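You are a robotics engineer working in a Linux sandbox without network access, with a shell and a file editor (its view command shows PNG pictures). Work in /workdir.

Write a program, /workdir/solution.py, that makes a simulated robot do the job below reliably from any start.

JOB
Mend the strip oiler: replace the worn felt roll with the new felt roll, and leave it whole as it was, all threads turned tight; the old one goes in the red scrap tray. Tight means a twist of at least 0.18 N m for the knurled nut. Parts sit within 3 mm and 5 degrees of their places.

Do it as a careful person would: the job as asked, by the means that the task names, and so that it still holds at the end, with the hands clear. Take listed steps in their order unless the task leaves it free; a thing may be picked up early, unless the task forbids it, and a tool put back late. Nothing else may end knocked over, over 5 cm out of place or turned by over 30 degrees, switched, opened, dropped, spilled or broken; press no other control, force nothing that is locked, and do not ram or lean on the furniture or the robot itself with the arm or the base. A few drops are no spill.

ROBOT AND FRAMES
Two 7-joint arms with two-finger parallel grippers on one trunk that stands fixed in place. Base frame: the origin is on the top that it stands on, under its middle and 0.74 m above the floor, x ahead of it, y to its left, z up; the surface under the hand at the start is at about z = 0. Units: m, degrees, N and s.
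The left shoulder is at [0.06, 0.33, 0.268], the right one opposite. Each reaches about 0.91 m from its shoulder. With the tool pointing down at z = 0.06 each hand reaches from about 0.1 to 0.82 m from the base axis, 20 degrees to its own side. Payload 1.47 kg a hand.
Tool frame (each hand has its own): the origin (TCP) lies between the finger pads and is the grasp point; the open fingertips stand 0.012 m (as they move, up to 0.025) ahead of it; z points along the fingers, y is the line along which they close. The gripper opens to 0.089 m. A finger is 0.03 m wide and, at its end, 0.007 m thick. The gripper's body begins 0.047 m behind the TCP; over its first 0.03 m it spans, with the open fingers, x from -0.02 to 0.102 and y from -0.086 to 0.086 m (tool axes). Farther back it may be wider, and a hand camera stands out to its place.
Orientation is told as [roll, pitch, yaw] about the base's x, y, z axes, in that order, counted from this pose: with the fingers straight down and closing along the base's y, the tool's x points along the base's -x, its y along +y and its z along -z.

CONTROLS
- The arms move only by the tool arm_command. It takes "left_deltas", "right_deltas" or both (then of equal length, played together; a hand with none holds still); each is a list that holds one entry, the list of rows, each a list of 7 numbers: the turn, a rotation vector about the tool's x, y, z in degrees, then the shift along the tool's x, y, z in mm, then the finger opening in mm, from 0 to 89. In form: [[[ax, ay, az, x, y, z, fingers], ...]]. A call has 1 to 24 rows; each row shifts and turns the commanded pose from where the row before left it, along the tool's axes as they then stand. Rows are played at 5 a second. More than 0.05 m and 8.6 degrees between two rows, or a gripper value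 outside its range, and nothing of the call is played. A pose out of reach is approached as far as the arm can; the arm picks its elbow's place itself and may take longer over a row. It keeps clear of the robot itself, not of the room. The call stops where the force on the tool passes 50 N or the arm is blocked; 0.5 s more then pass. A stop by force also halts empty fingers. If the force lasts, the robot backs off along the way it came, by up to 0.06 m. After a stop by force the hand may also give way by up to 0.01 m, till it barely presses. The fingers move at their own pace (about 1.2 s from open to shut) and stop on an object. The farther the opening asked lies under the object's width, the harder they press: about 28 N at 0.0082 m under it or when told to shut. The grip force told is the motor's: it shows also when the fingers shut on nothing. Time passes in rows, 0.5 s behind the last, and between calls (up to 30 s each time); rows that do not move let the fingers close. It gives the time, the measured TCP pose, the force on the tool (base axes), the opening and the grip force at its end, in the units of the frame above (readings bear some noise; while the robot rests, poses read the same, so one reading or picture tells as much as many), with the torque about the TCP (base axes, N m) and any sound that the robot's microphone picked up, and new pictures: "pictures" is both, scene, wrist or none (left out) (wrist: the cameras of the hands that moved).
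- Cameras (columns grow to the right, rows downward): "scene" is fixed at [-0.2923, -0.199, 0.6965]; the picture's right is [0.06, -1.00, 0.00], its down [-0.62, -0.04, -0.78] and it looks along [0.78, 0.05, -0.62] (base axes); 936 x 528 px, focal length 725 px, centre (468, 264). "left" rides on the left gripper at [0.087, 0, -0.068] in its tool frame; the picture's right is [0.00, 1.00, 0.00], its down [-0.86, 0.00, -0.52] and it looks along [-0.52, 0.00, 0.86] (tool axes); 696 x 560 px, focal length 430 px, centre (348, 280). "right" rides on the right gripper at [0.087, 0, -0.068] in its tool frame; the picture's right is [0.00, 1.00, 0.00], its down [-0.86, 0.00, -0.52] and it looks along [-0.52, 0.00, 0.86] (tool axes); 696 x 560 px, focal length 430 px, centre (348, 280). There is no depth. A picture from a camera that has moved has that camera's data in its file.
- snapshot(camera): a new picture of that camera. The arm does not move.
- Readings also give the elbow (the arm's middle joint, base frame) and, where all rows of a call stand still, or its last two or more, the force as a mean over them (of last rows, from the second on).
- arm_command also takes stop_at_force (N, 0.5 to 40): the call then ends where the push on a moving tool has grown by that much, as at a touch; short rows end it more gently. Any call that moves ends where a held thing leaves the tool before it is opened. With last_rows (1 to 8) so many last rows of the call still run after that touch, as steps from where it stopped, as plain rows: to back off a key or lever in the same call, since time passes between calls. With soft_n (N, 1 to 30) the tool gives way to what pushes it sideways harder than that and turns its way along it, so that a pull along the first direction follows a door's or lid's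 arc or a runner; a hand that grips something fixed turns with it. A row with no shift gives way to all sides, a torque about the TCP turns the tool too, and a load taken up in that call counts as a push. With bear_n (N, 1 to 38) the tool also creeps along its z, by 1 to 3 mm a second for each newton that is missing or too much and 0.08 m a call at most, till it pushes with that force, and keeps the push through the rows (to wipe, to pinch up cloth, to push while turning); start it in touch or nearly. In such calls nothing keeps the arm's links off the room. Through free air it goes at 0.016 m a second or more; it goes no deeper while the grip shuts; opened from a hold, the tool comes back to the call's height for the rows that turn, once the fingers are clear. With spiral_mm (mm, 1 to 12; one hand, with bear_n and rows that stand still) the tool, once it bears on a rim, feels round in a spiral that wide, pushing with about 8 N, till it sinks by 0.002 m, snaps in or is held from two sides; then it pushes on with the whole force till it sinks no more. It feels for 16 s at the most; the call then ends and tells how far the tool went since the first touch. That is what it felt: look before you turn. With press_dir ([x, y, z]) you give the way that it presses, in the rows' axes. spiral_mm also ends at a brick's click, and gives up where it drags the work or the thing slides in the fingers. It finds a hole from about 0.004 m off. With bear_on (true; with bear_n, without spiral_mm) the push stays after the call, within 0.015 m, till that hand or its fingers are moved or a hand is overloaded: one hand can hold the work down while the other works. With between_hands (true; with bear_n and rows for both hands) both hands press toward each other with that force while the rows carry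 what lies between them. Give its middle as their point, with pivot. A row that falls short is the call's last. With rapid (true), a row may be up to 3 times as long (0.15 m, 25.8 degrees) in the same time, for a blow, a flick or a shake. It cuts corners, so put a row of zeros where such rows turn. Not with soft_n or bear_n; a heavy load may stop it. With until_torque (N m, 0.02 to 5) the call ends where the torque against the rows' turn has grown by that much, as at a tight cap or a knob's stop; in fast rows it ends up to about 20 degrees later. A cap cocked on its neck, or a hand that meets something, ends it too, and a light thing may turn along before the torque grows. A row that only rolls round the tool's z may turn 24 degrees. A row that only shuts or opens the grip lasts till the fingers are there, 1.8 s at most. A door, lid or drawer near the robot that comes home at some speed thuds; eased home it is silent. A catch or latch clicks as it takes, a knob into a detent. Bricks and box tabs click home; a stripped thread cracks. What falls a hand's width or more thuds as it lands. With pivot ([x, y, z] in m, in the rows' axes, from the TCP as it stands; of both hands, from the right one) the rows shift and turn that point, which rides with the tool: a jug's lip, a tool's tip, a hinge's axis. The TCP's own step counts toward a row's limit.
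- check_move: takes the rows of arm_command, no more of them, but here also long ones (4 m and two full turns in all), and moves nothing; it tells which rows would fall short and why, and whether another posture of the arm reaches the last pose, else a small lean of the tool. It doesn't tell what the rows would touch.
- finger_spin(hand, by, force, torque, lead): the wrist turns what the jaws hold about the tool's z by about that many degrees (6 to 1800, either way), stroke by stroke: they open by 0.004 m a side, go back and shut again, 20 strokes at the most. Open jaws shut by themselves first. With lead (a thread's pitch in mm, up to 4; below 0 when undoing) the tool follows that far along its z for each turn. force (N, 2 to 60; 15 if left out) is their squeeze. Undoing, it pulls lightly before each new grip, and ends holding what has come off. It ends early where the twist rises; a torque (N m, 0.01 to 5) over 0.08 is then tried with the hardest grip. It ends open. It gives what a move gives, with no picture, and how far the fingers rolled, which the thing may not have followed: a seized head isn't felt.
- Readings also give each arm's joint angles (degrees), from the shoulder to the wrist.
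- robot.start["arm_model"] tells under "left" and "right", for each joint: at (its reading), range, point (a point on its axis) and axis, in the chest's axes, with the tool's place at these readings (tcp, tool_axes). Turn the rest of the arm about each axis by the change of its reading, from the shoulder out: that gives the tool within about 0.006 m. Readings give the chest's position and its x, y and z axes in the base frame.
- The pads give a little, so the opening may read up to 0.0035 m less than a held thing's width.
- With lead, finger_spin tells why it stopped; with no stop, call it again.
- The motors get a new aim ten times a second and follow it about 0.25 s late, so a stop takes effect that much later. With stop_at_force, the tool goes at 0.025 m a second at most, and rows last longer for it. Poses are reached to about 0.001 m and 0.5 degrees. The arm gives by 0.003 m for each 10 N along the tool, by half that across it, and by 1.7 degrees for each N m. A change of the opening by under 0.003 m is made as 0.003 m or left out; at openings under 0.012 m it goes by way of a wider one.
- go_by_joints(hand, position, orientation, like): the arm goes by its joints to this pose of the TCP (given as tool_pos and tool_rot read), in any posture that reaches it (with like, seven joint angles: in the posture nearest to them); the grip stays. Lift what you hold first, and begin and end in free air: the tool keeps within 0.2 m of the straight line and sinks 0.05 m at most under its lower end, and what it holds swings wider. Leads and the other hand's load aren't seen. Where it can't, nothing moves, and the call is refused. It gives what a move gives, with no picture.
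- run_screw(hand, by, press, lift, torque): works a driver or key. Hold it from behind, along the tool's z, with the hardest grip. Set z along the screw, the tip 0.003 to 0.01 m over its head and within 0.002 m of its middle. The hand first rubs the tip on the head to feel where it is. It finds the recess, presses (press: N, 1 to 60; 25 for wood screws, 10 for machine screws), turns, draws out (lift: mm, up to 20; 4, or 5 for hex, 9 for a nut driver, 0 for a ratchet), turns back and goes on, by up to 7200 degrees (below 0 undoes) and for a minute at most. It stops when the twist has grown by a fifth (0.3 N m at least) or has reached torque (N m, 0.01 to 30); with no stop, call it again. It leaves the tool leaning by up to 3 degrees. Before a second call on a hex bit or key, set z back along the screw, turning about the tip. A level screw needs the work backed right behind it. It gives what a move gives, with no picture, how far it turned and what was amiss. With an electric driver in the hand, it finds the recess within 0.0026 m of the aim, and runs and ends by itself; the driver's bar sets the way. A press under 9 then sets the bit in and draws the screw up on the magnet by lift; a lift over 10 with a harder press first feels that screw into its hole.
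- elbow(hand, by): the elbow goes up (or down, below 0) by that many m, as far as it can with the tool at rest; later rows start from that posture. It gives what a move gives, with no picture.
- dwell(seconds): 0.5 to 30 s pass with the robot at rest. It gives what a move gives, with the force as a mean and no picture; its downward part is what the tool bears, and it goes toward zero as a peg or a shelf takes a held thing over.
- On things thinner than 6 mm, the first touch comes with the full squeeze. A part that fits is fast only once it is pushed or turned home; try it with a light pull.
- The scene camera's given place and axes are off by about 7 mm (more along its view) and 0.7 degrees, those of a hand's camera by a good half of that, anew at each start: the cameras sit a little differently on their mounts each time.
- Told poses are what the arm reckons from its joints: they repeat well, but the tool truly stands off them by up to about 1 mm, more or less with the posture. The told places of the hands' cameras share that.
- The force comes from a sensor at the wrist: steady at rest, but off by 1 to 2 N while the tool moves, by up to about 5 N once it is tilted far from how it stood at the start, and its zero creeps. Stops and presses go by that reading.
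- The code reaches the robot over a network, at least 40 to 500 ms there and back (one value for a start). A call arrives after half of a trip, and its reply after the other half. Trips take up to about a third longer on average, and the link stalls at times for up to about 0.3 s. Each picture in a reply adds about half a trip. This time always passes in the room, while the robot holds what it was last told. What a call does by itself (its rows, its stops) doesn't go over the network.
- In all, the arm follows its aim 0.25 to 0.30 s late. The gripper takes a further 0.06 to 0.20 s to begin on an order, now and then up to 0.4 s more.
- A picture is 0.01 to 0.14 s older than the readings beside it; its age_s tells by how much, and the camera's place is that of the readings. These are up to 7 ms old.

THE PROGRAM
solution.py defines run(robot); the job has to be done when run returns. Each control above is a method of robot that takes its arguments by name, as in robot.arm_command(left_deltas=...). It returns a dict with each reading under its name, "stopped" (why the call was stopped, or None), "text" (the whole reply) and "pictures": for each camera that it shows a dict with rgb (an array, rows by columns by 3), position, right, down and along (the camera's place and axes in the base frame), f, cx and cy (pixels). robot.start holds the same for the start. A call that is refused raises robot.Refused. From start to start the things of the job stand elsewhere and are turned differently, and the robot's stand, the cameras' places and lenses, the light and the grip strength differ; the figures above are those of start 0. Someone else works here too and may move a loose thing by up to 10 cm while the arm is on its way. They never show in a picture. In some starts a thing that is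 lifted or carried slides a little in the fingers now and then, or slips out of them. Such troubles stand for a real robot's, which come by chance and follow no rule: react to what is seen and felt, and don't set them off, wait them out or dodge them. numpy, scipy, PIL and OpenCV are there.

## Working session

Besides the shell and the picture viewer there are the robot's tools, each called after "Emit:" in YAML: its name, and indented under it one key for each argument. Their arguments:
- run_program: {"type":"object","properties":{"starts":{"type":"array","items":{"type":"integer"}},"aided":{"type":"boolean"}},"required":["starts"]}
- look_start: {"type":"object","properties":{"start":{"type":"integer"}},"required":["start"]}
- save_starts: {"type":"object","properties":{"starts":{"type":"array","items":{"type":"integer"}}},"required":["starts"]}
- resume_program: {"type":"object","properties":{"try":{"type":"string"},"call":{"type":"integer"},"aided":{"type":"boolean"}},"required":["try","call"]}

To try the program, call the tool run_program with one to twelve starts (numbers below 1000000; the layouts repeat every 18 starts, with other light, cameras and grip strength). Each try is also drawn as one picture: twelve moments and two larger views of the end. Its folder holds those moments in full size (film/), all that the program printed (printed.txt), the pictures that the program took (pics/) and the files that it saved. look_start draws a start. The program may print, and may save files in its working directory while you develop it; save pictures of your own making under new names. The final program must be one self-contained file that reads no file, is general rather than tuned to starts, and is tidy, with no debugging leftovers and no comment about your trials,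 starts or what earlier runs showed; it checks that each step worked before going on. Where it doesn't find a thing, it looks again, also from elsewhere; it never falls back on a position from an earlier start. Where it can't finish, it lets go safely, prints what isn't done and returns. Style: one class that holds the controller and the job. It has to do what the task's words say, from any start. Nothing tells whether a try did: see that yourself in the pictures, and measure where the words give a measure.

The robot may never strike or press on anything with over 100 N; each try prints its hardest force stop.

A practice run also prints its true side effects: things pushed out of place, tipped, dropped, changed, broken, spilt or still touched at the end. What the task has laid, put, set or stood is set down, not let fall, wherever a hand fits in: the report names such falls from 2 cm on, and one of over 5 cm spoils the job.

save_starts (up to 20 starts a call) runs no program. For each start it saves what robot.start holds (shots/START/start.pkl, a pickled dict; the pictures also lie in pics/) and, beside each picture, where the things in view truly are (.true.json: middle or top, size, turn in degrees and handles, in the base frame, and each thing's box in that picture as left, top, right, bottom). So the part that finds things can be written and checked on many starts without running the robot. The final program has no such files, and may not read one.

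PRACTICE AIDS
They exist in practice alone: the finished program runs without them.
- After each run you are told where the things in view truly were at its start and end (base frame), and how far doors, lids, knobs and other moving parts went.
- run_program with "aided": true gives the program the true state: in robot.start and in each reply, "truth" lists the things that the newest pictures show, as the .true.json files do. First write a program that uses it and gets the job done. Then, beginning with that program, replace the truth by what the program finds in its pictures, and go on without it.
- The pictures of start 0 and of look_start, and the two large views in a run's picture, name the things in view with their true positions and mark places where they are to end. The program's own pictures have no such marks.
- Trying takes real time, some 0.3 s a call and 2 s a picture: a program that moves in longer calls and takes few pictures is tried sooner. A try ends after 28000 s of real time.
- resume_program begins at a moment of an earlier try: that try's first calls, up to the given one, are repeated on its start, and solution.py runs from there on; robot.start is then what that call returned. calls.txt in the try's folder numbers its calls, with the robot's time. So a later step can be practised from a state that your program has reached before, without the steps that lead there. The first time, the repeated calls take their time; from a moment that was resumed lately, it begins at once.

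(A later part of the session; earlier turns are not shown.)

```bash
cd /workdir; cat dev/src/p5_job.py; cat dev/devlib.py dev/devrun.py
```

```text
    # ---- taking and putting -----------------------------------------------------------------

    def places_for(self, name, purpose):
        """Poses at which the part may end, the preferred ones first."""
        if purpose == "seat":
            seat = self.where["oiler"] @ SEATS[name]
            return [seat] if name == "bridge" else [seat, seat @ frame(yaw=180)]
        if purpose == "tray":
            return [self.where["tray"] @ frame((0, 0, 0.022), yaw) for yaw in range(0, 360, 30)]
        return self.parking_places(name)

    def parking_places(self, name):
        """Poses on bare bench near the oiler, well away from everything else."""
        oiler = self.where["oiler"]
        cells = grid([(centre - 0.3, centre + 0.3) for centre in oiler[:2, 3]], 0.02)
        masks = [uncovered(view, self.things(but=["new roll"])) for view in self.wide_views]
        bare = paint_at(self.wide_views, masks, "bench", cells).mean(0).filled(0).astype(np.float32)
        room = np.minimum(*(gap_to(self.things(but=[name]) + TRUNK, cells + z * UP) for z in (0.01, 0.08)))
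        size = 0.065 if name == "bridge" else 0.015
        fit_for_use = (cv2.blur(bare, (5, 5)) > 0.6) & (room > size + 0.03)
        spots, room = cells[fit_for_use], room[fit_for_use] - size
        ease = np.array([ease_of(self.hand, hanging(spot + 0.03 * UP, bearing_of(self.hand, spot) + 180))
                         for spot in spots])
        cost = np.linalg.norm(spots - oiler[:3, 3], axis=1) - 2 * np.minimum(room, 0.075) - 0.3 * ease
        return [frame(spot, yaw_of(oiler) + yaw) @ LIES[name][0].pose
                for spot in spots[np.argsort(cost)[:6]] for yaw in (0, 180, 90, 270)]

    def lane_merit(self, hand, tool, opening, solids, load=()):
        """How well the hand fits at this pose and on its way in: up to 1.3, or None if it doesn't."""
        lane = [backed(tool, length) for length in np.linspace(0, HOVER, 4)]
        ease, gap = min(ease_of(hand, pose) for pose in lane[::3]), 0.008
        for poses, carried in ((lane[:1], ()), (lane[1:], load)):
            if ease > 0 and gap > 0:
                gap = self.clearance(hand, poses, opening, solids, carried, enough=gap)
        return gap / 0.008 + 0.3 * ease if ease > 0 and gap > 0 else None

    def putting_poses(self, hand, name, in_tool, places):
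        """(merit, place) for each place at which the hand can put the part, best first."""
        solids, opening = self.things(but=[name]), GRIPS[name].openings[-1]
        merits = [self.lane_merit(hand, place @ inverse(in_tool), opening, solids) for place in places]
        return sorted(((merit - 0.001 * rank, place) for rank, (merit, place) in enumerate(zip(merits, places))
                       if merit is not None), key=lambda pair: -pair[0])

    def taking_poses(self, hand, name, purpose):
        """(merit, grasp) for the best ways to take the part that also let the hand put it."""
        pose, solids, found = self.where[name], self.things(but=[name]), []
        places = self.places_for(name, purpose) if purpose == "seat" else None
        for grasp in grasps(name, pose):
            if len(found) >= 6 and found[5][0] > 1.3 - grasp.cost:
                break
            in_tool = inverse(grasp.tool) @ pose
            load = () if name in self.seated else placed(SHAPES[name], in_tool)
            merit = self.lane_merit(hand, grasp.tool, grasp.opening, solids, load)
            if merit is not None and places:
                puts = self.putting_poses(hand, name, squared_up(name, in_tool), places)
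                merit = min(merit, puts[0][0] + 0.3) if puts else None
            if merit is not None:
                found = sorted([*found, (merit - grasp.cost, grasp)], key=lambda pair: -pair[0])
        return found[:12]

    def plan_taking(self, name, purpose):
        """Find the part, choose the hand for it and give that hand's grasps, best first."""
        loose = name not in self.seated
        if loose:
            self.locate(name)
        plan = self.taking_poses(self.hand, name, purpose)
        merit = plan[0][0] if plan else -np.inf
        if merit < 0.85:
            rival = self.taking_poses(OTHER[self.hand], name, purpose)
            if rival and rival[0][0] > merit + 0.25:
                self.work_with(OTHER[self.hand])
                if loose:
                    self.locate(name)
                plan = self.taking_poses(self.hand, name, purpose)
        return [grasp for _, grasp in plan]

    def reach_round(self, name, purpose):
        """Bring the open fingers round the part."""
        for grasp in self.plan_taking(name, purpose):
            if self.opening[self.hand] != grasp.opening:
                self.fingers(self.hand, grasp.opening)
            if self.travel(self.hand, backed(grasp.tool, HOVER), [grasp.tool]):
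                break
        else:
            raise RuntimeError(f"the {self.hand} hand cannot get at the {name}")
        if name not in self.seated and not self.is_there(name, 0.003):
            raise RuntimeError(f"the {name} has moved")
        self.settle(backed(grasp.tool, HOVER))
        if self.feel_toward(grasp.tool, 0.003):
            raise RuntimeError(f"the fingers met something on their way to the {name}")
        self.settle(grasp.tool)

    def is_there(self, name, within):
        """Whether a new picture shows the thing where it is taken to be."""
        pose = self.where[name]
        result = fit(SHAPES[name], pose, [self.look(self.hand)], self.things(but=[name]), reaches=(14, 7, 5))
        return result.support > 0.4 and distance(result.pose, pose) < within

    def grip(self, name):
        self.fingers(self.hand, 0)
        if abs(self.width(self.hand) - GRIPS[name].width + 1) > 4:
            self.fingers(self.hand, GRIPS[name].openings[-1])
            raise RuntimeError(f"the fingers missed the {name}")
        self.held, self.in_tool = name, squared_up(name, inverse(self.tool(self.hand)) @ self.where.pop(name))
        self.seated.discard(name)

    def take(self, name, purpose):
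        self.reach_round(name, purpose)
        if name == "nut" and name in self.seated:
            self.unscrew()
        self.grip(name)
        self.first_seen = self.see_in_hand()
        self.slide(self.hand, backed(self.tool(self.hand), HOVER), 0.006, stop_at_force=15)

    def see_in_hand(self):
        """The part's pose in the tool as the camera shows it, or None."""
        tool, view = self.tool(self.hand), self.look(self.hand)
        view = view._replace(robot=view.robot[len(SHAPES[self.held]):])
        result = fit(SHAPES[self.held], tool @ self.in_tool, [view], self.things(),
                     (0.005, 0.001, 0.005, 1, 5, 2), (20, 10, 5, 3), tool[:3, :3])
        return inverse(tool) @ result.pose if result.support > 0.4 else None

    def carry(self, purpose):
        """Bring the held part over a place for it; gives that place."""
        hand, name = self.hand, self.held
        for _, place in self.putting_poses(hand, name, self.in_tool, self.places_for(name, purpose)):
            goal = place @ inverse(self.in_tool)
            if self.travel(hand, shifted(goal, HOVER * UP), [goal]):
                return place
        raise RuntimeError(f"the {hand} hand cannot put the {name} down")

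    def put(self, purpose):
        hand, name = self.hand, self.held
        place = self.carry(purpose)
        if purpose == "tray" and not self.is_there("tray", 0.008):
            self.locate("tray")
            place = self.carry(purpose)
        seen = self.see_in_hand()
        if seen is not None and self.first_seen is not None:
            log("   INHAND", name, ((seen[:3, 3] - self.first_seen[:3, 3]) * 1e3).round(1), turn_between(seen, self.first_seen))
            if distance(seen, self.first_seen) > 0.0015 and name != "worn roll":
                self.in_tool = squared_up(name, seen)
        goal = place @ inverse(self.in_tool)
        self.settle(shifted(goal, HOVER * UP))
        touched = self.feel_toward(shifted(goal, -0.006 * UP), 0.0022)
        height = self.tool(hand)[2, 3] - goal[2, 3]
        log("   HEIGHT", name, purpose, touched, round(height, 4))
        threaded = name == "nut" and purpose == "seat"
        if not touched or height > (0.0105 if threaded else 0.002):
            raise RuntimeError(f"the {name} did not come to rest in its place")
        self.held, self.where[name] = None, place
        if purpose == "seat":
            self.seated.add(name)
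        if threaded:
            self.screw_on()
        self.fingers(hand, GRIPS[name].openings[-1])
        self.slide(hand, backed(self.tool(hand), HOVER), 0.01)
        log("   THERE", name, self.is_there(name, 0.004))

    # ---- the nut ----------------------------------------------------------------------------

    def unscrew(self):
        for _ in range(5):
            reply = self.use("finger_spin", self.hand, by=-1800, lead=-PITCH, force=30, torque=0.8)
            if "come off" in (reply["stopped"] or ""):
                self.where["nut"] = self.tool(self.hand) @ inverse(grasps("nut", frame())[0].tool)
                return
        raise RuntimeError("the nut does not come off")

    def screw_on(self):
        for _ in range(4):
            reply = self.use("finger_spin", self.hand, by=1800, lead=PITCH, force=30, torque=1.4 * TIGHT)
            if reply["stopped"]:
                break
        log("   TWIST", self.bears_twist())

    def bears_twist(self):
        """Turn the nut on slowly; tells whether its twist grew well beyond tight."""
        self.fingers(self.hand, 0)
        start = self.tool(self.hand)
        stopped = self.play(self.hand, [start @ frame(yaw=turn) for turn in np.arange(0.5, 12.1, 0.5)],
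                            until_torque=1.3 * TIGHT)
        return "torque" in (stopped or "") or "twist" in (stopped or "")

    # ---- the job ----------------------------------------------------------------------------

    def recover(self):
        tool = self.tool(self.hand)
        if tool[2, 3] < 0.17:
            self.play(self.hand, line(tool, backed(tool, HOVER), 0.01))

    def move(self, name, purpose):
        for _ in range(4):
            try:
                if not self.held:
                    self.take(name, purpose)
                self.put(purpose)
                return
            except RuntimeError as trouble:
                print(f"Trying again: {trouble}.")
                self.recover()
        raise RuntimeError(f"the {name} could not be moved")

    def mend(self):
        self.find_things()
        for name, purpose in (("nut", "bench"), ("bridge", "bench"), ("worn roll", "tray"),
                              ("new roll", "seat"), ("bridge", "seat"), ("nut", "seat")):
            self.move(name, purpose)
        self.stand_aside(self.hand)


# ======== development harness (not part of the final program) ========
import pickle, traceback, time
def true_poses(things):
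    P = {}
    t = {x['name']: x for x in things}
    for k, n in (('tray', 'red scrap tray'), ('rest', 'roll rest'), ('leaflet', 'leaflet')):
        if n in t: P[k] = frame((*t[n]['centre'][:2], 0), t[n]['yaw'])
    for k, n in (('new roll', 'new felt roll'), ('worn roll', 'worn felt roll'), ('nut', 'knurled nut')):
        if n in t: P[k] = frame(t[n]['centre'], t[n]['yaw'])
    if 'oiler bridge' in t: P['bridge'] = frame(np.array(t['oiler bridge']['centre']) - [0, 0, .019], t['oiler bridge']['yaw'])
    return P

LOG = open('log.txt', 'w')
def log(*a): print(*a, file=LOG, flush=True)

class Dev(OilerMender):
    def __init__(s, robot):
        s.truth = {}; s.raw = {}; s.nview = 0; s.ncall = 0
        super().__init__(robot)
        s.note_truth(robot.start)
    def note_truth(s, r):
        for t in r.get('truth') or []:
            o = s.raw.get(t['name'])
            if o and 'centre' in t and t['name'] != {'nut': 'knurled nut', 'bridge': 'oiler bridge', 'new roll': 'new felt roll', 'worn roll': 'worn felt roll'}.get(s.held) and np.linalg.norm(np.array(t['centre']) - o['centre']) > .003:
                log('      TRUTH', t['name'], t['centre'], t['yaw'], t['tilt'])
            s.raw[t['name']] = t
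        s.truth.update(true_poses(r.get('truth') or []))
    def call(s, control, **a):
        r = super().call(control, **a); s.note_truth(r); s.ncall += 1
        h = a.get('hand') or a.get('camera') or ('left' if 'left_deltas' in a else 'right')
        n = s.now; rows = a.get(h + '_deltas')
        opt = {k: v for k, v in a.items() if not k.endswith('deltas') and k not in ('hand', 'camera')}
        extra = {k: v for k, v in r.items() if not k.startswith(('left', 'right', 'chest')) and k not in ('text', 'pictures', 'truth', 'time_s', 'stopped')}
        if control == 'check_move':
            if 'fall short' in r['text']: log('   check', r['text'][:200])
        elif control != 'snapshot':
            log(f"   .{s.ncall} t{n['time_s']} {control[:6]} {h[0]} n{len(rows[0]) if rows else ''} {opt or ''}", n[h + '_tool_pos'], n[h + '_tool_rot'], 'F', n[h + '_ft_force'], 'M', n[h + '_moment'], 'w', n[h + '_grip_width'], n[h + '_finger_force'], 'q', [round(q) for q in n[h + '_joint angles']], str(r.get('stopped') or '')[:130], extra or '')
        return r
    def look(s, hand):
        v = super().look(hand); s.nview += 1
        pickle.dump(dict(hand=hand, picture=s.now['pictures'][hand], mount=s.mount[hand], robot=[tuple(x) for x in v.robot], tool=s.tool(hand), width=s.width(hand), truth=dict(s.raw), where=dict(s.where), held=s.held, in_tool=s.in_tool, call=s.ncall), open(f'view{s.nview:03d}.pkl', 'wb'))
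        log(f'   .{s.ncall} view {s.nview}')
        return v

_fit = fit
def fit(shape, pose, views, others, *a, **k):
    r = _fit(shape, pose, views, others, *a, **k)
    f = r[0] if k.get('with_mount') else r
    name = next((n for n, x in SHAPES.items() if x is shape), 'assembly')
    if f.pose is not None:
        log(f'      fit {name} v{len(views)} sup {f.support:.2f} n{f.count} at', (f.pose[:3, 3] * 1e3).round(1), f'yaw {yaw_of(f.pose):.1f} moved', ((f.pose[:3, 3] - pose[:3, 3]) * 1e3).round(1), np.degrees(Rotation.from_matrix(f.pose[:3, :3] @ pose[:3, :3].T).as_rotvec()).round(1))
    else:
        log(f'      fit {name} none')
    return r
def _wrap(name):
    f = getattr(OilerMender, name)
    def g(s, *a, **k):
        log('>>', name, *[x for x in a if isinstance(x, (str, int, float))])
        try: return f(s, *a, **k)
        except RuntimeError as e:
            if not hasattr(e, 'seen'): log('!!', e); e.seen = 1
            raise
    setattr(Dev, name, g)
for _n in ('take', 'put', 'locate', 'calibrate', 'grip', 'let_go', 'unscrew', 'screw_on', 'survey', 'see_in_hand', 'recover', 'check_work'):
    if hasattr(OilerMender, _n): _wrap(_n)

def run(robot):
    m = Dev(robot)
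    try:
        m.mend()
    except RuntimeError as e:
        print('FAILED', e)
    finally:
        pickle.dump({k: v for k, v in m.__dict__.items() if k not in ('robot', 'wide_views')}, open('state.pkl', 'wb'))
```

```bash
cd /workdir; for k in 1 2 3 4 5 6 7 8 9; do echo "== $k"; grep -E "^!!|HEIGHT|TWIST|INHAND|THERE|TRUTH" runs/018_start$k/log.txt | cut -c1-150; done
```

```text
== 1
      TRUTH knurled nut [0.388, 0.11, 0.111] -58.0 0
      TRUTH knurled nut [0.388, 0.11, 0.116] 119.0 0
      TRUTH knurled nut [0.388, 0.11, 0.121] 73.0 2
   INHAND nut [-0.1  0.3  0.5] 0.9593905083094234
   HEIGHT nut bench True 0.0004
   THERE nut True
   INHAND bridge [-0.3 -0.4  0.6] 0.2730612577077306
   HEIGHT bridge bench True 0.0
   THERE bridge True
   INHAND worn roll [0.7 0.6 0.3] 2.0117318808463582
   HEIGHT worn roll tray True 0.0
   THERE worn roll True
   INHAND new roll [-0.4  0.1  0.3] 0.7267149509357284
   HEIGHT new roll seat True 0.0006
   THERE new roll True
   INHAND bridge [0.  0.3 0.1] 0.26830027921193245
   HEIGHT bridge seat True 0.0001
   THERE bridge True
      TRUTH knurled nut [0.348, 0.257, 0.008] -13.0 0
      TRUTH knurled nut [0.295, 0.264, 0.008] -9.0 0
!! the nut has moved
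      TRUTH knurled nut [0.253, 0.269, 0.008] -7.0 0
   INHAND nut [-0.4  0.3  0.3] 0.7346062942617426
   HEIGHT nut seat True 0.0122
!! the nut did not come to rest in its place
   INHAND nut [-0.5  0.1  0.1] 0.7621575163929432
   HEIGHT nut seat True 0.0075
      TRUTH knurled nut [0.388, 0.11, 0.112] 31.0 0
      TRUTH knurled nut [0.388, 0.11, 0.109] -150.0 0
   TWIST True
   THERE nut True
== 2
      TRUTH knurled nut [0.471, 0.041, 0.111] -68.0 0
      TRUTH knurled nut [0.471, 0.041, 0.116] -21.0 0
      TRUTH knurled nut [0.471, 0.041, 0.121] -151.0 3
   INHAND nut [-0.4 -0.3 -0.3] 0.23147131388055006
   HEIGHT nut bench True 0.004
!! the nut did not come to rest in its place
   INHAND nut [ 0.  -0.  -0.8] 0.3510525729062344
   HEIGHT nut bench True 0.0041
!! the nut did not come to rest in its place
   INHAND nut [-0.5 -0.1 -0. ] 0.4203602314615996
   HEIGHT nut bench True 0.004
!! the nut did not come to rest in its place
   INHAND nut [-0.3  0.  -0.2] 0.26853339839170126
   HEIGHT nut bench True 0.0036
!! the nut did not come to rest in its place
== 3
      TRUTH knurled nut [0.458, -0.08, 0.111] 46.0 0
      TRUTH knurled nut [0.458, -0.08, 0.114] -135.0 0
      TRUTH knurled nut [0.457, -0.08, 0.121] -135.0 0
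   INHAND nut [-0.1 -0.2 -0. ] 0.5595472276351434
   HEIGHT nut bench True -0.0008
   THERE nut True
   INHAND bridge [-0.2  0.2  0.2] 0.32714503821998436
   HEIGHT bridge bench True -0.0001
   THERE bridge True
   INHAND worn roll [-0.7 -0.4  0.5] 0.348962565477854
   HEIGHT worn roll tray True -0.0001
   THERE worn roll True
   INHAND new roll [-0.8  0.2  0.6] 0.08486527992502696
   HEIGHT new roll seat True 0.0007
   THERE new roll True
   INHAND bridge [-0.4 -0.   0.4] 0.4975992603722446
   HEIGHT bridge seat True 0.0
   THERE bridge True
   INHAND nut [-0.1  0.6  0.3] 0.36821207250472193
   HEIGHT nut seat True 0.0077
      TRUTH knurled nut [0.458, -0.08, 0.112] -165.0 0
      TRUTH knurled nut [0.458, -0.08, 0.109] 15.0 0
   TWIST True
   THERE nut True
== 4
!! the left hand cannot get at the nut
!! the left hand cannot get at the nut
!! the left hand cannot get at the nut
!! the left hand cannot get at the nut
== 5
      TRUTH knurled nut [0.389, -0.207, 0.111] 39.0 0
      TRUTH knurled nut [0.389, -0.208, 0.12] 38.0 1
   INHAND nut [-0.2 -0.2 -0.1] 0.575495101038493
   HEIGHT nut bench True -0.0002
   THERE nut True
   INHAND bridge [-0.   0.8  0. ] 0.7780895483015209
   HEIGHT bridge bench True -0.0002
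   THERE bridge True
   INHAND worn roll [ 6.9  0.4 -3.3] 2.1171431571388792
   HEIGHT worn roll tray True -0.0002
   THERE worn roll True
   INHAND new roll [ 0.4 -0.   0.1] 0.2705481988204567
   HEIGHT new roll seat True 0.0004
   THERE new roll True
   INHAND bridge [-0.4 -0.4 -0.1] 0.15151107738331834
   HEIGHT bridge seat True 0.0003
   THERE bridge True
   INHAND nut [ 0.  -0.   0.4] 0.14415632906043954
   HEIGHT nut seat True 0.0077
      TRUTH knurled nut [0.389, -0.207, 0.112] -173.0 0
      TRUTH knurled nut [0.389, -0.207, 0.109] -33.0 0
   TWIST True
   THERE nut False
== 6
      TRUTH knurled nut [0.344, -0.128, 0.111] 52.0 0
      TRUTH knurled nut [0.344, -0.128, 0.116] 51.0 0
      TRUTH knurled nut [0.344, -0.128, 0.121] -154.0 1
   INHAND nut [-0.2 -0.   0.5] 0.4243608359810577
   HEIGHT nut bench True 0.0033
!! the nut did not come to rest in its place
   INHAND nut [ 0.  -0.4  0.2] 0.2346434224285216
   HEIGHT nut bench True 0.0031
!! the nut did not come to rest in its place
   INHAND nut [-0.2 -0.3  0.5] 0.3065356747049284
   HEIGHT nut bench True 0.003
!! the nut did not come to rest in its place
   INHAND nut [-0.  -0.2  0.4] 0.09185576681494971
   HEIGHT nut bench True 0.0028
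!! the nut did not come to rest in its place
== 7
      TRUTH knurled nut [0.435, -0.161, 0.111] -3.0 0
      TRUTH knurled nut [0.435, -0.161, 0.114] 176.0 0
      TRUTH knurled nut [0.435, -0.162, 0.12] 174.0 0
   INHAND nut [0.1 0.4 0.2] 0.8072998670549835
   HEIGHT nut bench True -0.0003
   THERE nut True
   INHAND bridge [-0.2  0.1 -0.2] 0.3526662443250903
   HEIGHT bridge bench True 0.0003
   THERE bridge True
   HEIGHT worn roll tray True 0.0003
   THERE worn roll True
   INHAND new roll [ 0.7  0.6 -0.9] 0.2280253850922143
   HEIGHT new roll seat True 0.0004
   THERE new roll True
   INHAND bridge [-0.  -0.  -0.2] 0.2702991268372487
   HEIGHT bridge seat True 0.023
!! the bridge did not come to rest in its place
   INHAND bridge [-0.  -0.1  0.3] 0.332376374926632
   HEIGHT bridge seat True 0.0001
   THERE bridge True
   INHAND nut [-0.8  0.1  0.7] 1.4370768524881217
   HEIGHT nut seat True 0.0077
      TRUTH knurled nut [0.435, -0.161, 0.111] 6.0 0
      TRUTH knurled nut [0.435, -0.161, 0.108] -173.0 0
   TWIST True
   THERE nut False
== 8
      TRUTH knurled nut [0.444, -0.169, 0.111] 170.0 0
      TRUTH knurled nut [0.444, -0.169, 0.114] 170.0 0
      TRUTH knurled nut [0.444, -0.17, 0.121] 169.0 0
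   INHAND nut [ 0.5 -0.1 -0.5] 1.2118309188007421
   HEIGHT nut bench True 0.0022
!! the nut did not come to rest in its place
   INHAND nut [ 1.1  0.1 -0.7] 1.0706384866713547
   HEIGHT nut bench True 0.0022
!! the nut did not come to rest in its place
   INHAND nut [ 0.8 -0.4 -1. ] 0.9933421792966556
   HEIGHT nut bench True 0.002
!! the nut did not come to rest in its place
   INHAND nut [ 0.8 -0.2 -1. ] 1.393534279126652
   HEIGHT nut bench True 0.0021
!! the nut did not come to rest in its place
== 9
      TRUTH knurled nut [0.29, 0.02, 0.111] -33.0 0
      TRUTH knurled nut [0.29, 0.02, 0.114] 146.0 0
      TRUTH knurled nut [0.29, 0.02, 0.121] -61.0 1
!! the nut slipped out of the fingers
!! the nut is not to be seen
!! the nut is not to be seen
!! the nut is not to be seen
```

```bash
cd /workdir; awk '/>> take nut/{f=1} f' runs/018_start2/log.txt | head -60 | cut -c1-290
```

```text
>> take nut bench
   .38 t74.8 arm_co l n1  [0.5076, 0.0129, 0.2007] [-0.1, -0.1, 19.1] F [0.1, -0.5, -0.4] M [0.08, 0.02, 0.02] w 0.0376 0.0 q [-14, 28, 59, 100, -26, 67, -108]  
   .40 t80.8 arm_co l n24  [0.472, 0.0399, 0.2006] [-0.2, 0.0, -175.1] F [0.1, -0.5, 0.2] M [0.07, 0.03, 0.0] w 0.0376 0.1 q [2, 10, 35, 112, -7, 61, 45]  
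   .41 t81.8 arm_co l n1  [0.471, 0.0416, 0.2005] [-0.2, 0.0, -167.9] F [0.0, -0.1, -0.1] M [0.01, 0.02, 0.0] w 0.0376 0.2 q [2, 9, 34, 112, -6, 60, 52]  
   .42 t82.7 arm_co l n1  [0.4714, 0.0409, 0.1738] [-0.3, 0.0, -168.0] F [0.3, 0.0, 0.1] M [-0.01, 0.05, 0.01] w 0.0376 0.0 q [3, 11, 34, 114, -8, 57, 53]  
   .43 t86.5 arm_co l n15 {'stop_at_force': 4.0} [0.4716, 0.0409, 0.1288] [0.2, -0.2, -168.5] F [-0.1, -0.6, 0.0] M [0.09, 0.0, 0.01] w 0.0376 0.1 q [1, 16, 36, 118, -12, 50, 55]  
   .44 t87.6 arm_co l n1  [0.4714, 0.0411, 0.1285] [0.3, 0.4, -168.0] F [0.1, -0.6, 0.0] M [0.09, 0.03, 0.0] w 0.0376 0.1 q [1, 16, 36, 118, -12, 49, 56]  
   .45 t88.6 arm_co l n1  [0.4716, 0.0409, 0.1286] [0.2, -0.2, -168.0] F [-0.2, -0.4, 0.0] M [0.06, -0.02, 0.0] w 0.0376 0.0 q [1, 16, 36, 118, -12, 50, 55]  
   .46 t89.6 arm_co l n1  [0.4715, 0.041, 0.1286] [0.2, -0.1, -168.0] F [0.1, -0.4, -0.2] M [0.05, 0.03, 0.0] w 0.0376 0.1 q [1, 16, 36, 118, -12, 50, 56]  
>> unscrew
      TRUTH knurled nut [0.471, 0.041, 0.111] -68.0 0
   .47 t152.9 finger l n {'by': -1800, 'lead': -1.25, 'force': 30, 'torque': 0.8} [0.4712, 0.0406, 0.1322] [-0.5, 0.6, -68.5] F [-0.4, -0.4, -0.3] M [0.06, -0.05, 0.0] w 0.0388 0.1 q [28, 13, 7, 117, -2, 51, 148]  {'fingers rolled': -820.0, 'strokes': 6}
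   .48 t215.0 finger l n {'by': -1800, 'lead': -1.25, 'force': 30, 'torque': 0.8} [0.4715, 0.0403, 0.1342] [-0.5, 0.2, -58.7] F [0.1, -0.5, -0.5] M [0.06, 0.05, 0.0] w 0.0388 0.0 q [33, 13, 2, 117, 0, 50, 156]  {'fingers rolled': -730.0, 'strokes': 5}
      TRUTH knurled nut [0.471, 0.041, 0.116] -21.0 0
   .49 t300.0 finger l n {'by': -1800, 'lead': -1.25, 'force': 30, 'torque': 0.8} [0.4712, 0.0411, 0.1377] [0.8, -0.7, -171.0] F [-0.3, -0.8, 0.0] M [0.11, -0.03, -0.01] w 0.0396 0.1 q [23, 12, 12, 118, -2, 50, 45]  {'fingers rolled': -788.0, 'strokes': 7}
   .50 t385.7 finger l n {'by': -1800, 'lead': -1.25, 'force': 30, 'torque': 0.8} [0.4711, 0.0409, 0.1399] [0.4, -1.6, -147.7] F [-0.3, -0.7, -0.3] M [0.09, -0.02, -0.02] w 0.0388 0.0 q [25, 12, 10, 117, -1, 51, 68]  {'fingers rolled': -564.0, 'strokes': 10}
      TRUTH knurled nut [0.471, 0.041, 0.121] -151.0 3
   .51 t442.3 finger l n {'by': -1800, 'lead': -1.25, 'force': 30, 'torque': 0.8} [0.4716, 0.0413, 0.1454] [-1.4, -0.5, -57.9] F [-0.4, -1.0, -0.8] M [0.14, -0.05, -0.01] w 0.026 27.6 q [33, 12, 1, 117, 2, 52, 156] it has come off its thread and is still held {'fingers rolled': -450.0, 'st
>> grip nut
   .52 t443.3 arm_co l n1  [0.4715, 0.0413, 0.1454] [-1.4, -0.5, -57.9] F [-0.5, -1.2, -0.7] M [0.16, -0.06, -0.02] w 0.026 27.7 q [33, 12, 1, 117, 2, 52, 156]  
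>> see_in_hand
   .53 view 11
      fit nut v1 sup 0.97 n35 at [470.4  41.  120.6] yaw -57.9 moved [-0.9  0.1 -3.9] [-0.1 -0.3 -0. ]
   .54 t446.3 arm_co l n8 {'stop_at_force': 15} [0.4722, 0.0422, 0.1907] [-1.4, -0.5, -57.9] F [-0.5, -0.8, -0.5] M [0.11, -0.06, -0.02] w 0.026 28.0 q [33, 8, 1, 113, 2, 59, 156]  
>> put bench
   .56 t451.2 arm_co l n16  [0.5997, 0.2122, 0.1904] [0.2, 0.3, -167.8] F [-0.3, -0.3, -0.8] M [0.03, -0.03, -0.02] w 0.026 27.5 q [11, 17, 2, 101, -1, 61, 25]  
   .57 t452.7 arm_co l n4  [0.5999, 0.2112, 0.0737] [0.1, 0.0, -168.0] F [-0.4, -0.9, -0.5] M [0.11, -0.05, -0.01] w 0.026 28.0 q [11, 27, 2, 108, -1, 45, 25]  
>> see_in_hand
   .58 view 12
      fit nut v1 sup 1.00 n53 at [599.9 212.   49.3] yaw -167.9 moved [ 0.   0.9 -3.6] [-0.1  0.3  0.1]
   INHAND nut [-0.4 -0.3 -0.3] 0.23147131388055006
   .59 t458.6 arm_co l n24 {'stop_at_force': 4.0} [0.6002, 0.2111, 0.0329] [0.1, 0.0, -168.0] F [-0.5, -0.4, 0.3] M [0.07, -0.03, -0.01] w 0.026 27.3 q [11, 31, 2, 109, -1, 40, 25] stopped in row 22 (left hand): the force on the tool changed by as much as was asked; the commanded pose now 
   HEIGHT nut bench True 0.004
!! the nut did not come to rest in its place
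>> recover
   .60 t460.4 arm_co l n5  [0.5999, 0.2113, 0.0777] [0.1, -0.1, -168.0] F [-0.4, -0.7, -0.3] M [0.09, -0.05, -0.01] w 0.026 28.2 q [11, 26, 2, 108, -1, 46, 25]  
>> put bench
   .62 t462.2 arm_co l n1  [0.5997, 0.2115, 0.0994] [0.1, -0.1, -168.0] F [-0.4, -0.6, -0.3] M [0.07, -0.04, -0.01] w 0.026 27.5 q [11, 24, 2, 107, -1, 49, 25]  
   .63 t463.3 arm_co l n1  [0.5997, 0.2115, 0.0997] [0.1, -0.1, -168.0] F [-0.5, -0.5, -0.4] M [0.07, -0.04, -0.01] w 0.026 27.9 q [11, 24, 2, 107, -1, 49, 25]  
   .64 t464.4 arm_co l n1  [0.5991, 0.2118, 0.0736] [0.1, 0.0, -168.0] F [-0.3, -0.7, -0.4] M [0.09, -0.04, -0.01] w 0.026 27.6 q [11, 27, 2, 108, -1, 45, 25]  
>> see_in_hand
   .65 view 13
      fit nut v1 sup 1.00 n53 at [599.6 212.4  49.6] yaw -167.9 moved [ 0.5  0.7 -3.2] [-0.1  0.5  0.1]
   INHAND nut [ 0.  -0.  -0.8] 0.3510525729062344
   .66 t466.0 arm_co l n1  [0.6002, 0.212, 0.0746] [0.1, -0.1, -168.0] F [-0.4, -0.8, -0.5] M [0.11, -0.04, 0.0] w 0.026 27.8 q [11, 27, 2, 108, -1, 46, 25]  
   .67 t467.0 arm_co l n1  [0.6002, 0.212, 0.0743] [0.1, 0.0, -168.0] F [-0.3, -0.9, -0.3] M [0.11, -0.02, 0.0] w 0.026 28.1 q [11, 27, 2, 108, -1, 45, 25]  
   .68 t467.9 arm_co l n1  [0.6002, 0.212, 0.0744] [0.1, 0.0, -168.0] F [-0.3, -0.7, -0.3] M [0.09, -0.03, 0.0] w 0.026 27.7 q [11, 27, 2, 108, -1, 45, 25]  
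   .69 t473.1 arm_co l n24 {'stop_at_force': 4.0} [0.6004, 0.2115, 0.033] [0.1, 0.0, -168.0] F [-0.7, -0.7, 0.3] M [0.09, -0.06, -0.01] w 0.026 27.7 q [11, 31, 2, 108, -1, 40, 25] stopped in row 22 (left hand): the force on the tool changed by as much as was asked; the commanded pose now l
   HEIGHT nut bench True 0.0041
!! the nut did not come to rest in its place
>> recover
   .70 t474.9 arm_co l n5  [0.6001, 0.2117, 0.0779] [0.1, -0.1, -168.0] F [-0.5, -0.5, -0.4] M [0.07, -0.05, -0.02] w 0.026 28.4 q [11, 26, 2, 108, -1, 46, 25]  
>> put bench
   .72 t476.8 arm_co l n1  [0.5995, 0.2117, 0.0995] [0.1, -0.1, -168.0] F [-0.8, -0.5, -0.5] M [0.06, -0.11, -0.01] w 0.026 28.1 q [11, 24, 2, 107, -1, 49, 25]  
   .73 t477.8 arm_co l n1  [0.5998, 0.2117, 0.0998] [0.1, 0.0, -168.0] F [-0.6, -0.6, -0.2] M [0.07, -0.08, -0.02] w 0.026 27.7 q [11, 24, 2, 107, -1, 49, 25]  
   .74 t478.8 arm_co l n1  [0.6003, 0.2115, 0.0745] [0.1, 0.0, -168.0] F [-0.4, -0.7, 0.1] M [0.09, -0.04, -0.01] w 0.026 28.2 q [11, 27, 2, 108, -1, 45, 25]  
>> see_in_hand
   .75 view 14
      fit nut v1 sup 0.98 n53 at [600.3 212.1  49.7] yaw -167.9 moved [-0.   0.7 -3.9] [-0.2  0.6  0.1]
   INHAND nut [-0.5 -0.1 -0. ] 0.4203602314615996
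```

```bash
cd /workdir; awk '/>> take nut/{f=1} f' runs/018_start9/log.txt | head -32 | cut -c1-330; echo; awk '/>> take nut/{f=1} f' runs/018_start4/log.txt | head -40 | cut -c1-330
```

```text
>> take nut bench
   .39 t72.5 arm_co l n1  [0.312, 0.0129, 0.2006] [0.0, 0.0, 4.7] F [-0.1, 0.0, -0.4] M [0.0, 0.0, 0.01] w 0.0384 0.1 q [38, -11, 13, 133, 3, 58, -126]  
   .41 t78.1 arm_co l n24  [0.2946, 0.0181, 0.2002] [0.1, -0.3, 168.8] F [0.0, 0.1, -0.1] M [-0.01, 0.01, 0.01] w 0.0384 0.1 q [18, -16, 33, 135, 10, 59, 33]  
   .42 t80.1 arm_co l n7  [0.2895, 0.0205, 0.2001] [0.1, -0.1, -143.5] F [-0.1, -0.1, -0.2] M [0.01, 0.0, 0.01] w 0.0384 0.1 q [12, -19, 39, 136, 14, 59, 79]  
   .43 t80.9 arm_co l n1  [0.2895, 0.0196, 0.1735] [0.0, -0.1, -143.7] F [0.0, 0.3, -0.3] M [-0.03, 0.02, 0.02] w 0.0384 0.1 q [12, -16, 40, 139, 13, 54, 80]  
   .44 t84.7 arm_co l n15 {'stop_at_force': 4.0} [0.2899, 0.0199, 0.1291] [-0.1, 0.1, -143.4] F [-0.3, 0.2, 0.1] M [-0.02, -0.05, -0.01] w 0.0384 0.0 q [10, -10, 43, 142, 9, 45, 83]  
>> unscrew
      TRUTH knurled nut [0.29, 0.02, 0.111] -33.0 0
   .45 t150.6 finger l n {'by': -1800, 'lead': -1.25, 'force': 30, 'torque': 0.8} [0.2899, 0.0202, 0.1326] [-1.0, 0.5, -32.4] F [0.1, -0.1, 0.0] M [0.02, 0.03, 0.0] w 0.0391 0.0 q [-22, -26, 73, 141, 33, 53, 175]  {'fingers rolled': -830.0, 'strokes': 6}
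      TRUTH knurled nut [0.29, 0.02, 0.114] 146.0 0
   .46 t226.4 finger l n {'by': -1800, 'lead': -1.25, 'force': 30, 'torque': 0.8} [0.2898, 0.0202, 0.1358] [-1.1, 0.3, -32.4] F [0.3, -0.2, 0.0] M [0.04, 0.05, -0.01] w 0.0391 0.1 q [-20, -26, 71, 141, 32, 53, 176]  {'fingers rolled': -900.0, 'strokes': 6}
   .47 t289.4 finger l n {'by': -1800, 'lead': -1.25, 'force': 30, 'torque': 0.8} [0.2901, 0.02, 0.1396] [-0.9, 0.1, -32.1] F [0.4, -0.1, 0.4] M [0.02, 0.07, 0.0] w 0.0387 0.1 q [-23, -31, 73, 140, 37, 56, 172]  {'fingers rolled': -720.0, 'strokes': 5}
      TRUTH knurled nut [0.29, 0.02, 0.121] -61.0 1
   .48 t331.5 finger l n {'by': -1800, 'lead': -1.25, 'force': 30, 'torque': 0.8} [0.2904, 0.0196, 0.1463] [-0.7, -0.1, -32.5] F [0.5, 0.0, -0.2] M [0.01, 0.08, 0.0] w 0.0257 27.8 q [-22, -31, 72, 140, 37, 57, 172] it has come off its thread and is still held {'fingers rolled': -360.0, 'strokes': 5}
>> grip nut
   .49 t332.3 arm_co l n1  [0.2903, 0.0197, 0.1462] [-0.7, -0.1, -32.5] F [0.6, 0.1, -0.1] M [0.0, 0.09, 0.0] w 0.0257 27.8 q [-22, -31, 72, 140, 37, 57, 172]  
>> see_in_hand
   .50 view 11
      fit nut v1 sup 0.92 n38 at [289.9  19.2 121.9] yaw -32.4 moved [-0.4 -0.2 -3.6] [-1.2 -2.2  0.1]
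   .51 t334.5 arm_co l n8 {'stop_at_force': 15} [0.2902, 0.0206, 0.1778] [-0.7, -0.2, -32.5] F [0.4, 0.1, 0.5] M [0.0, 0.05, 0.0] w 0.0 13.5 q [-24, -40, 68, 136, 41, 67, 168] stopped in row 6 (left hand): the held thing left the tool; the commanded pose is now the measured one {'stopped in row 6 (left hand)': 'the held thing le
!! the nut slipped out of the fingers
>> recover
>> take nut bench
>> locate nut
   .53 t336.1 arm_co l n2  [0.2905, 0.0211, 0.2297] [-0.7, -0.2, -32.5] F [0.6, -0.1, 0.2] M [0.01, 0.08, 0.0] w 0.0 22.9 q [-22, -41, 62, 131, 38, 75, 169]  
   .54 t337.1 elbow l n {'by': 0.3} [0.2905, 0.0206, 0.2299] [-0.7, -0.2, -32.5] F [0.6, 0.1, 0.5] M [0.0, 0.1, 0.0] w 0.0 23.0 q [-17, -36, 59, 132, 33, 72, 173]  
   .55 t341.0 arm_co l n16  [0.3278, 0.0486, 0.2291] [0.1, 0.0, -143.3] F [0.7, 0.0, 0.4] M [0.01, 0.12, 0.01] w 0.0 22.6 q [1, -21, 41, 132, 15, 64, 70]  
   .56 t342.0 arm_co l n2  [0.3275, 0.0484, 0.175] [0.0, 0.0, -143.3] F [0.7, -0.5, 0.8] M [0.09, 0.1, 0.0] w 0.0 23.0 q [0, -16, 44, 138, 14, 54, 72]  
   .57 t344.0 arm_co l n1  [0.3278, 0.0484, 0.175] [0.0, -0.1, -143.3] F [0.6, 0.2, 0.6] M [-0.03, 0.09, 0.0] w 0.0887 0.0 q [0, -16, 44, 138, 14, 54, 72]  
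   .58 view 12
   .60 t347.8 arm_co l n13  [0.3186, -0.0177, 0.175] [0.0, 0.1, 126.5] F [0.9, 0.5, 0.7] M [-0.07, 0.12, 0.0] w 0.0887 0.1 q [11, -4, 41, 130, 4, 53, -3]  
   .61 view 13

>> take nut bench
   .57 t87.4 arm_co l n1  [0.1525, -0.124, 0.3718] [0.1, 0.0, -36.6] F [0.5, -0.4, 0.1] M [0.05, 0.08, 0.0] w 0.0381 0.0 q [57, -2, 21, 96, 1, 86, -139]  
!! the left hand cannot get at the nut
>> recover
>> take nut bench
!! the left hand cannot get at the nut
>> recover
>> take nut bench
!! the left hand cannot get at the nut
>> recover
>> take nut bench
!! the left hand cannot get at the nut
>> recover
```

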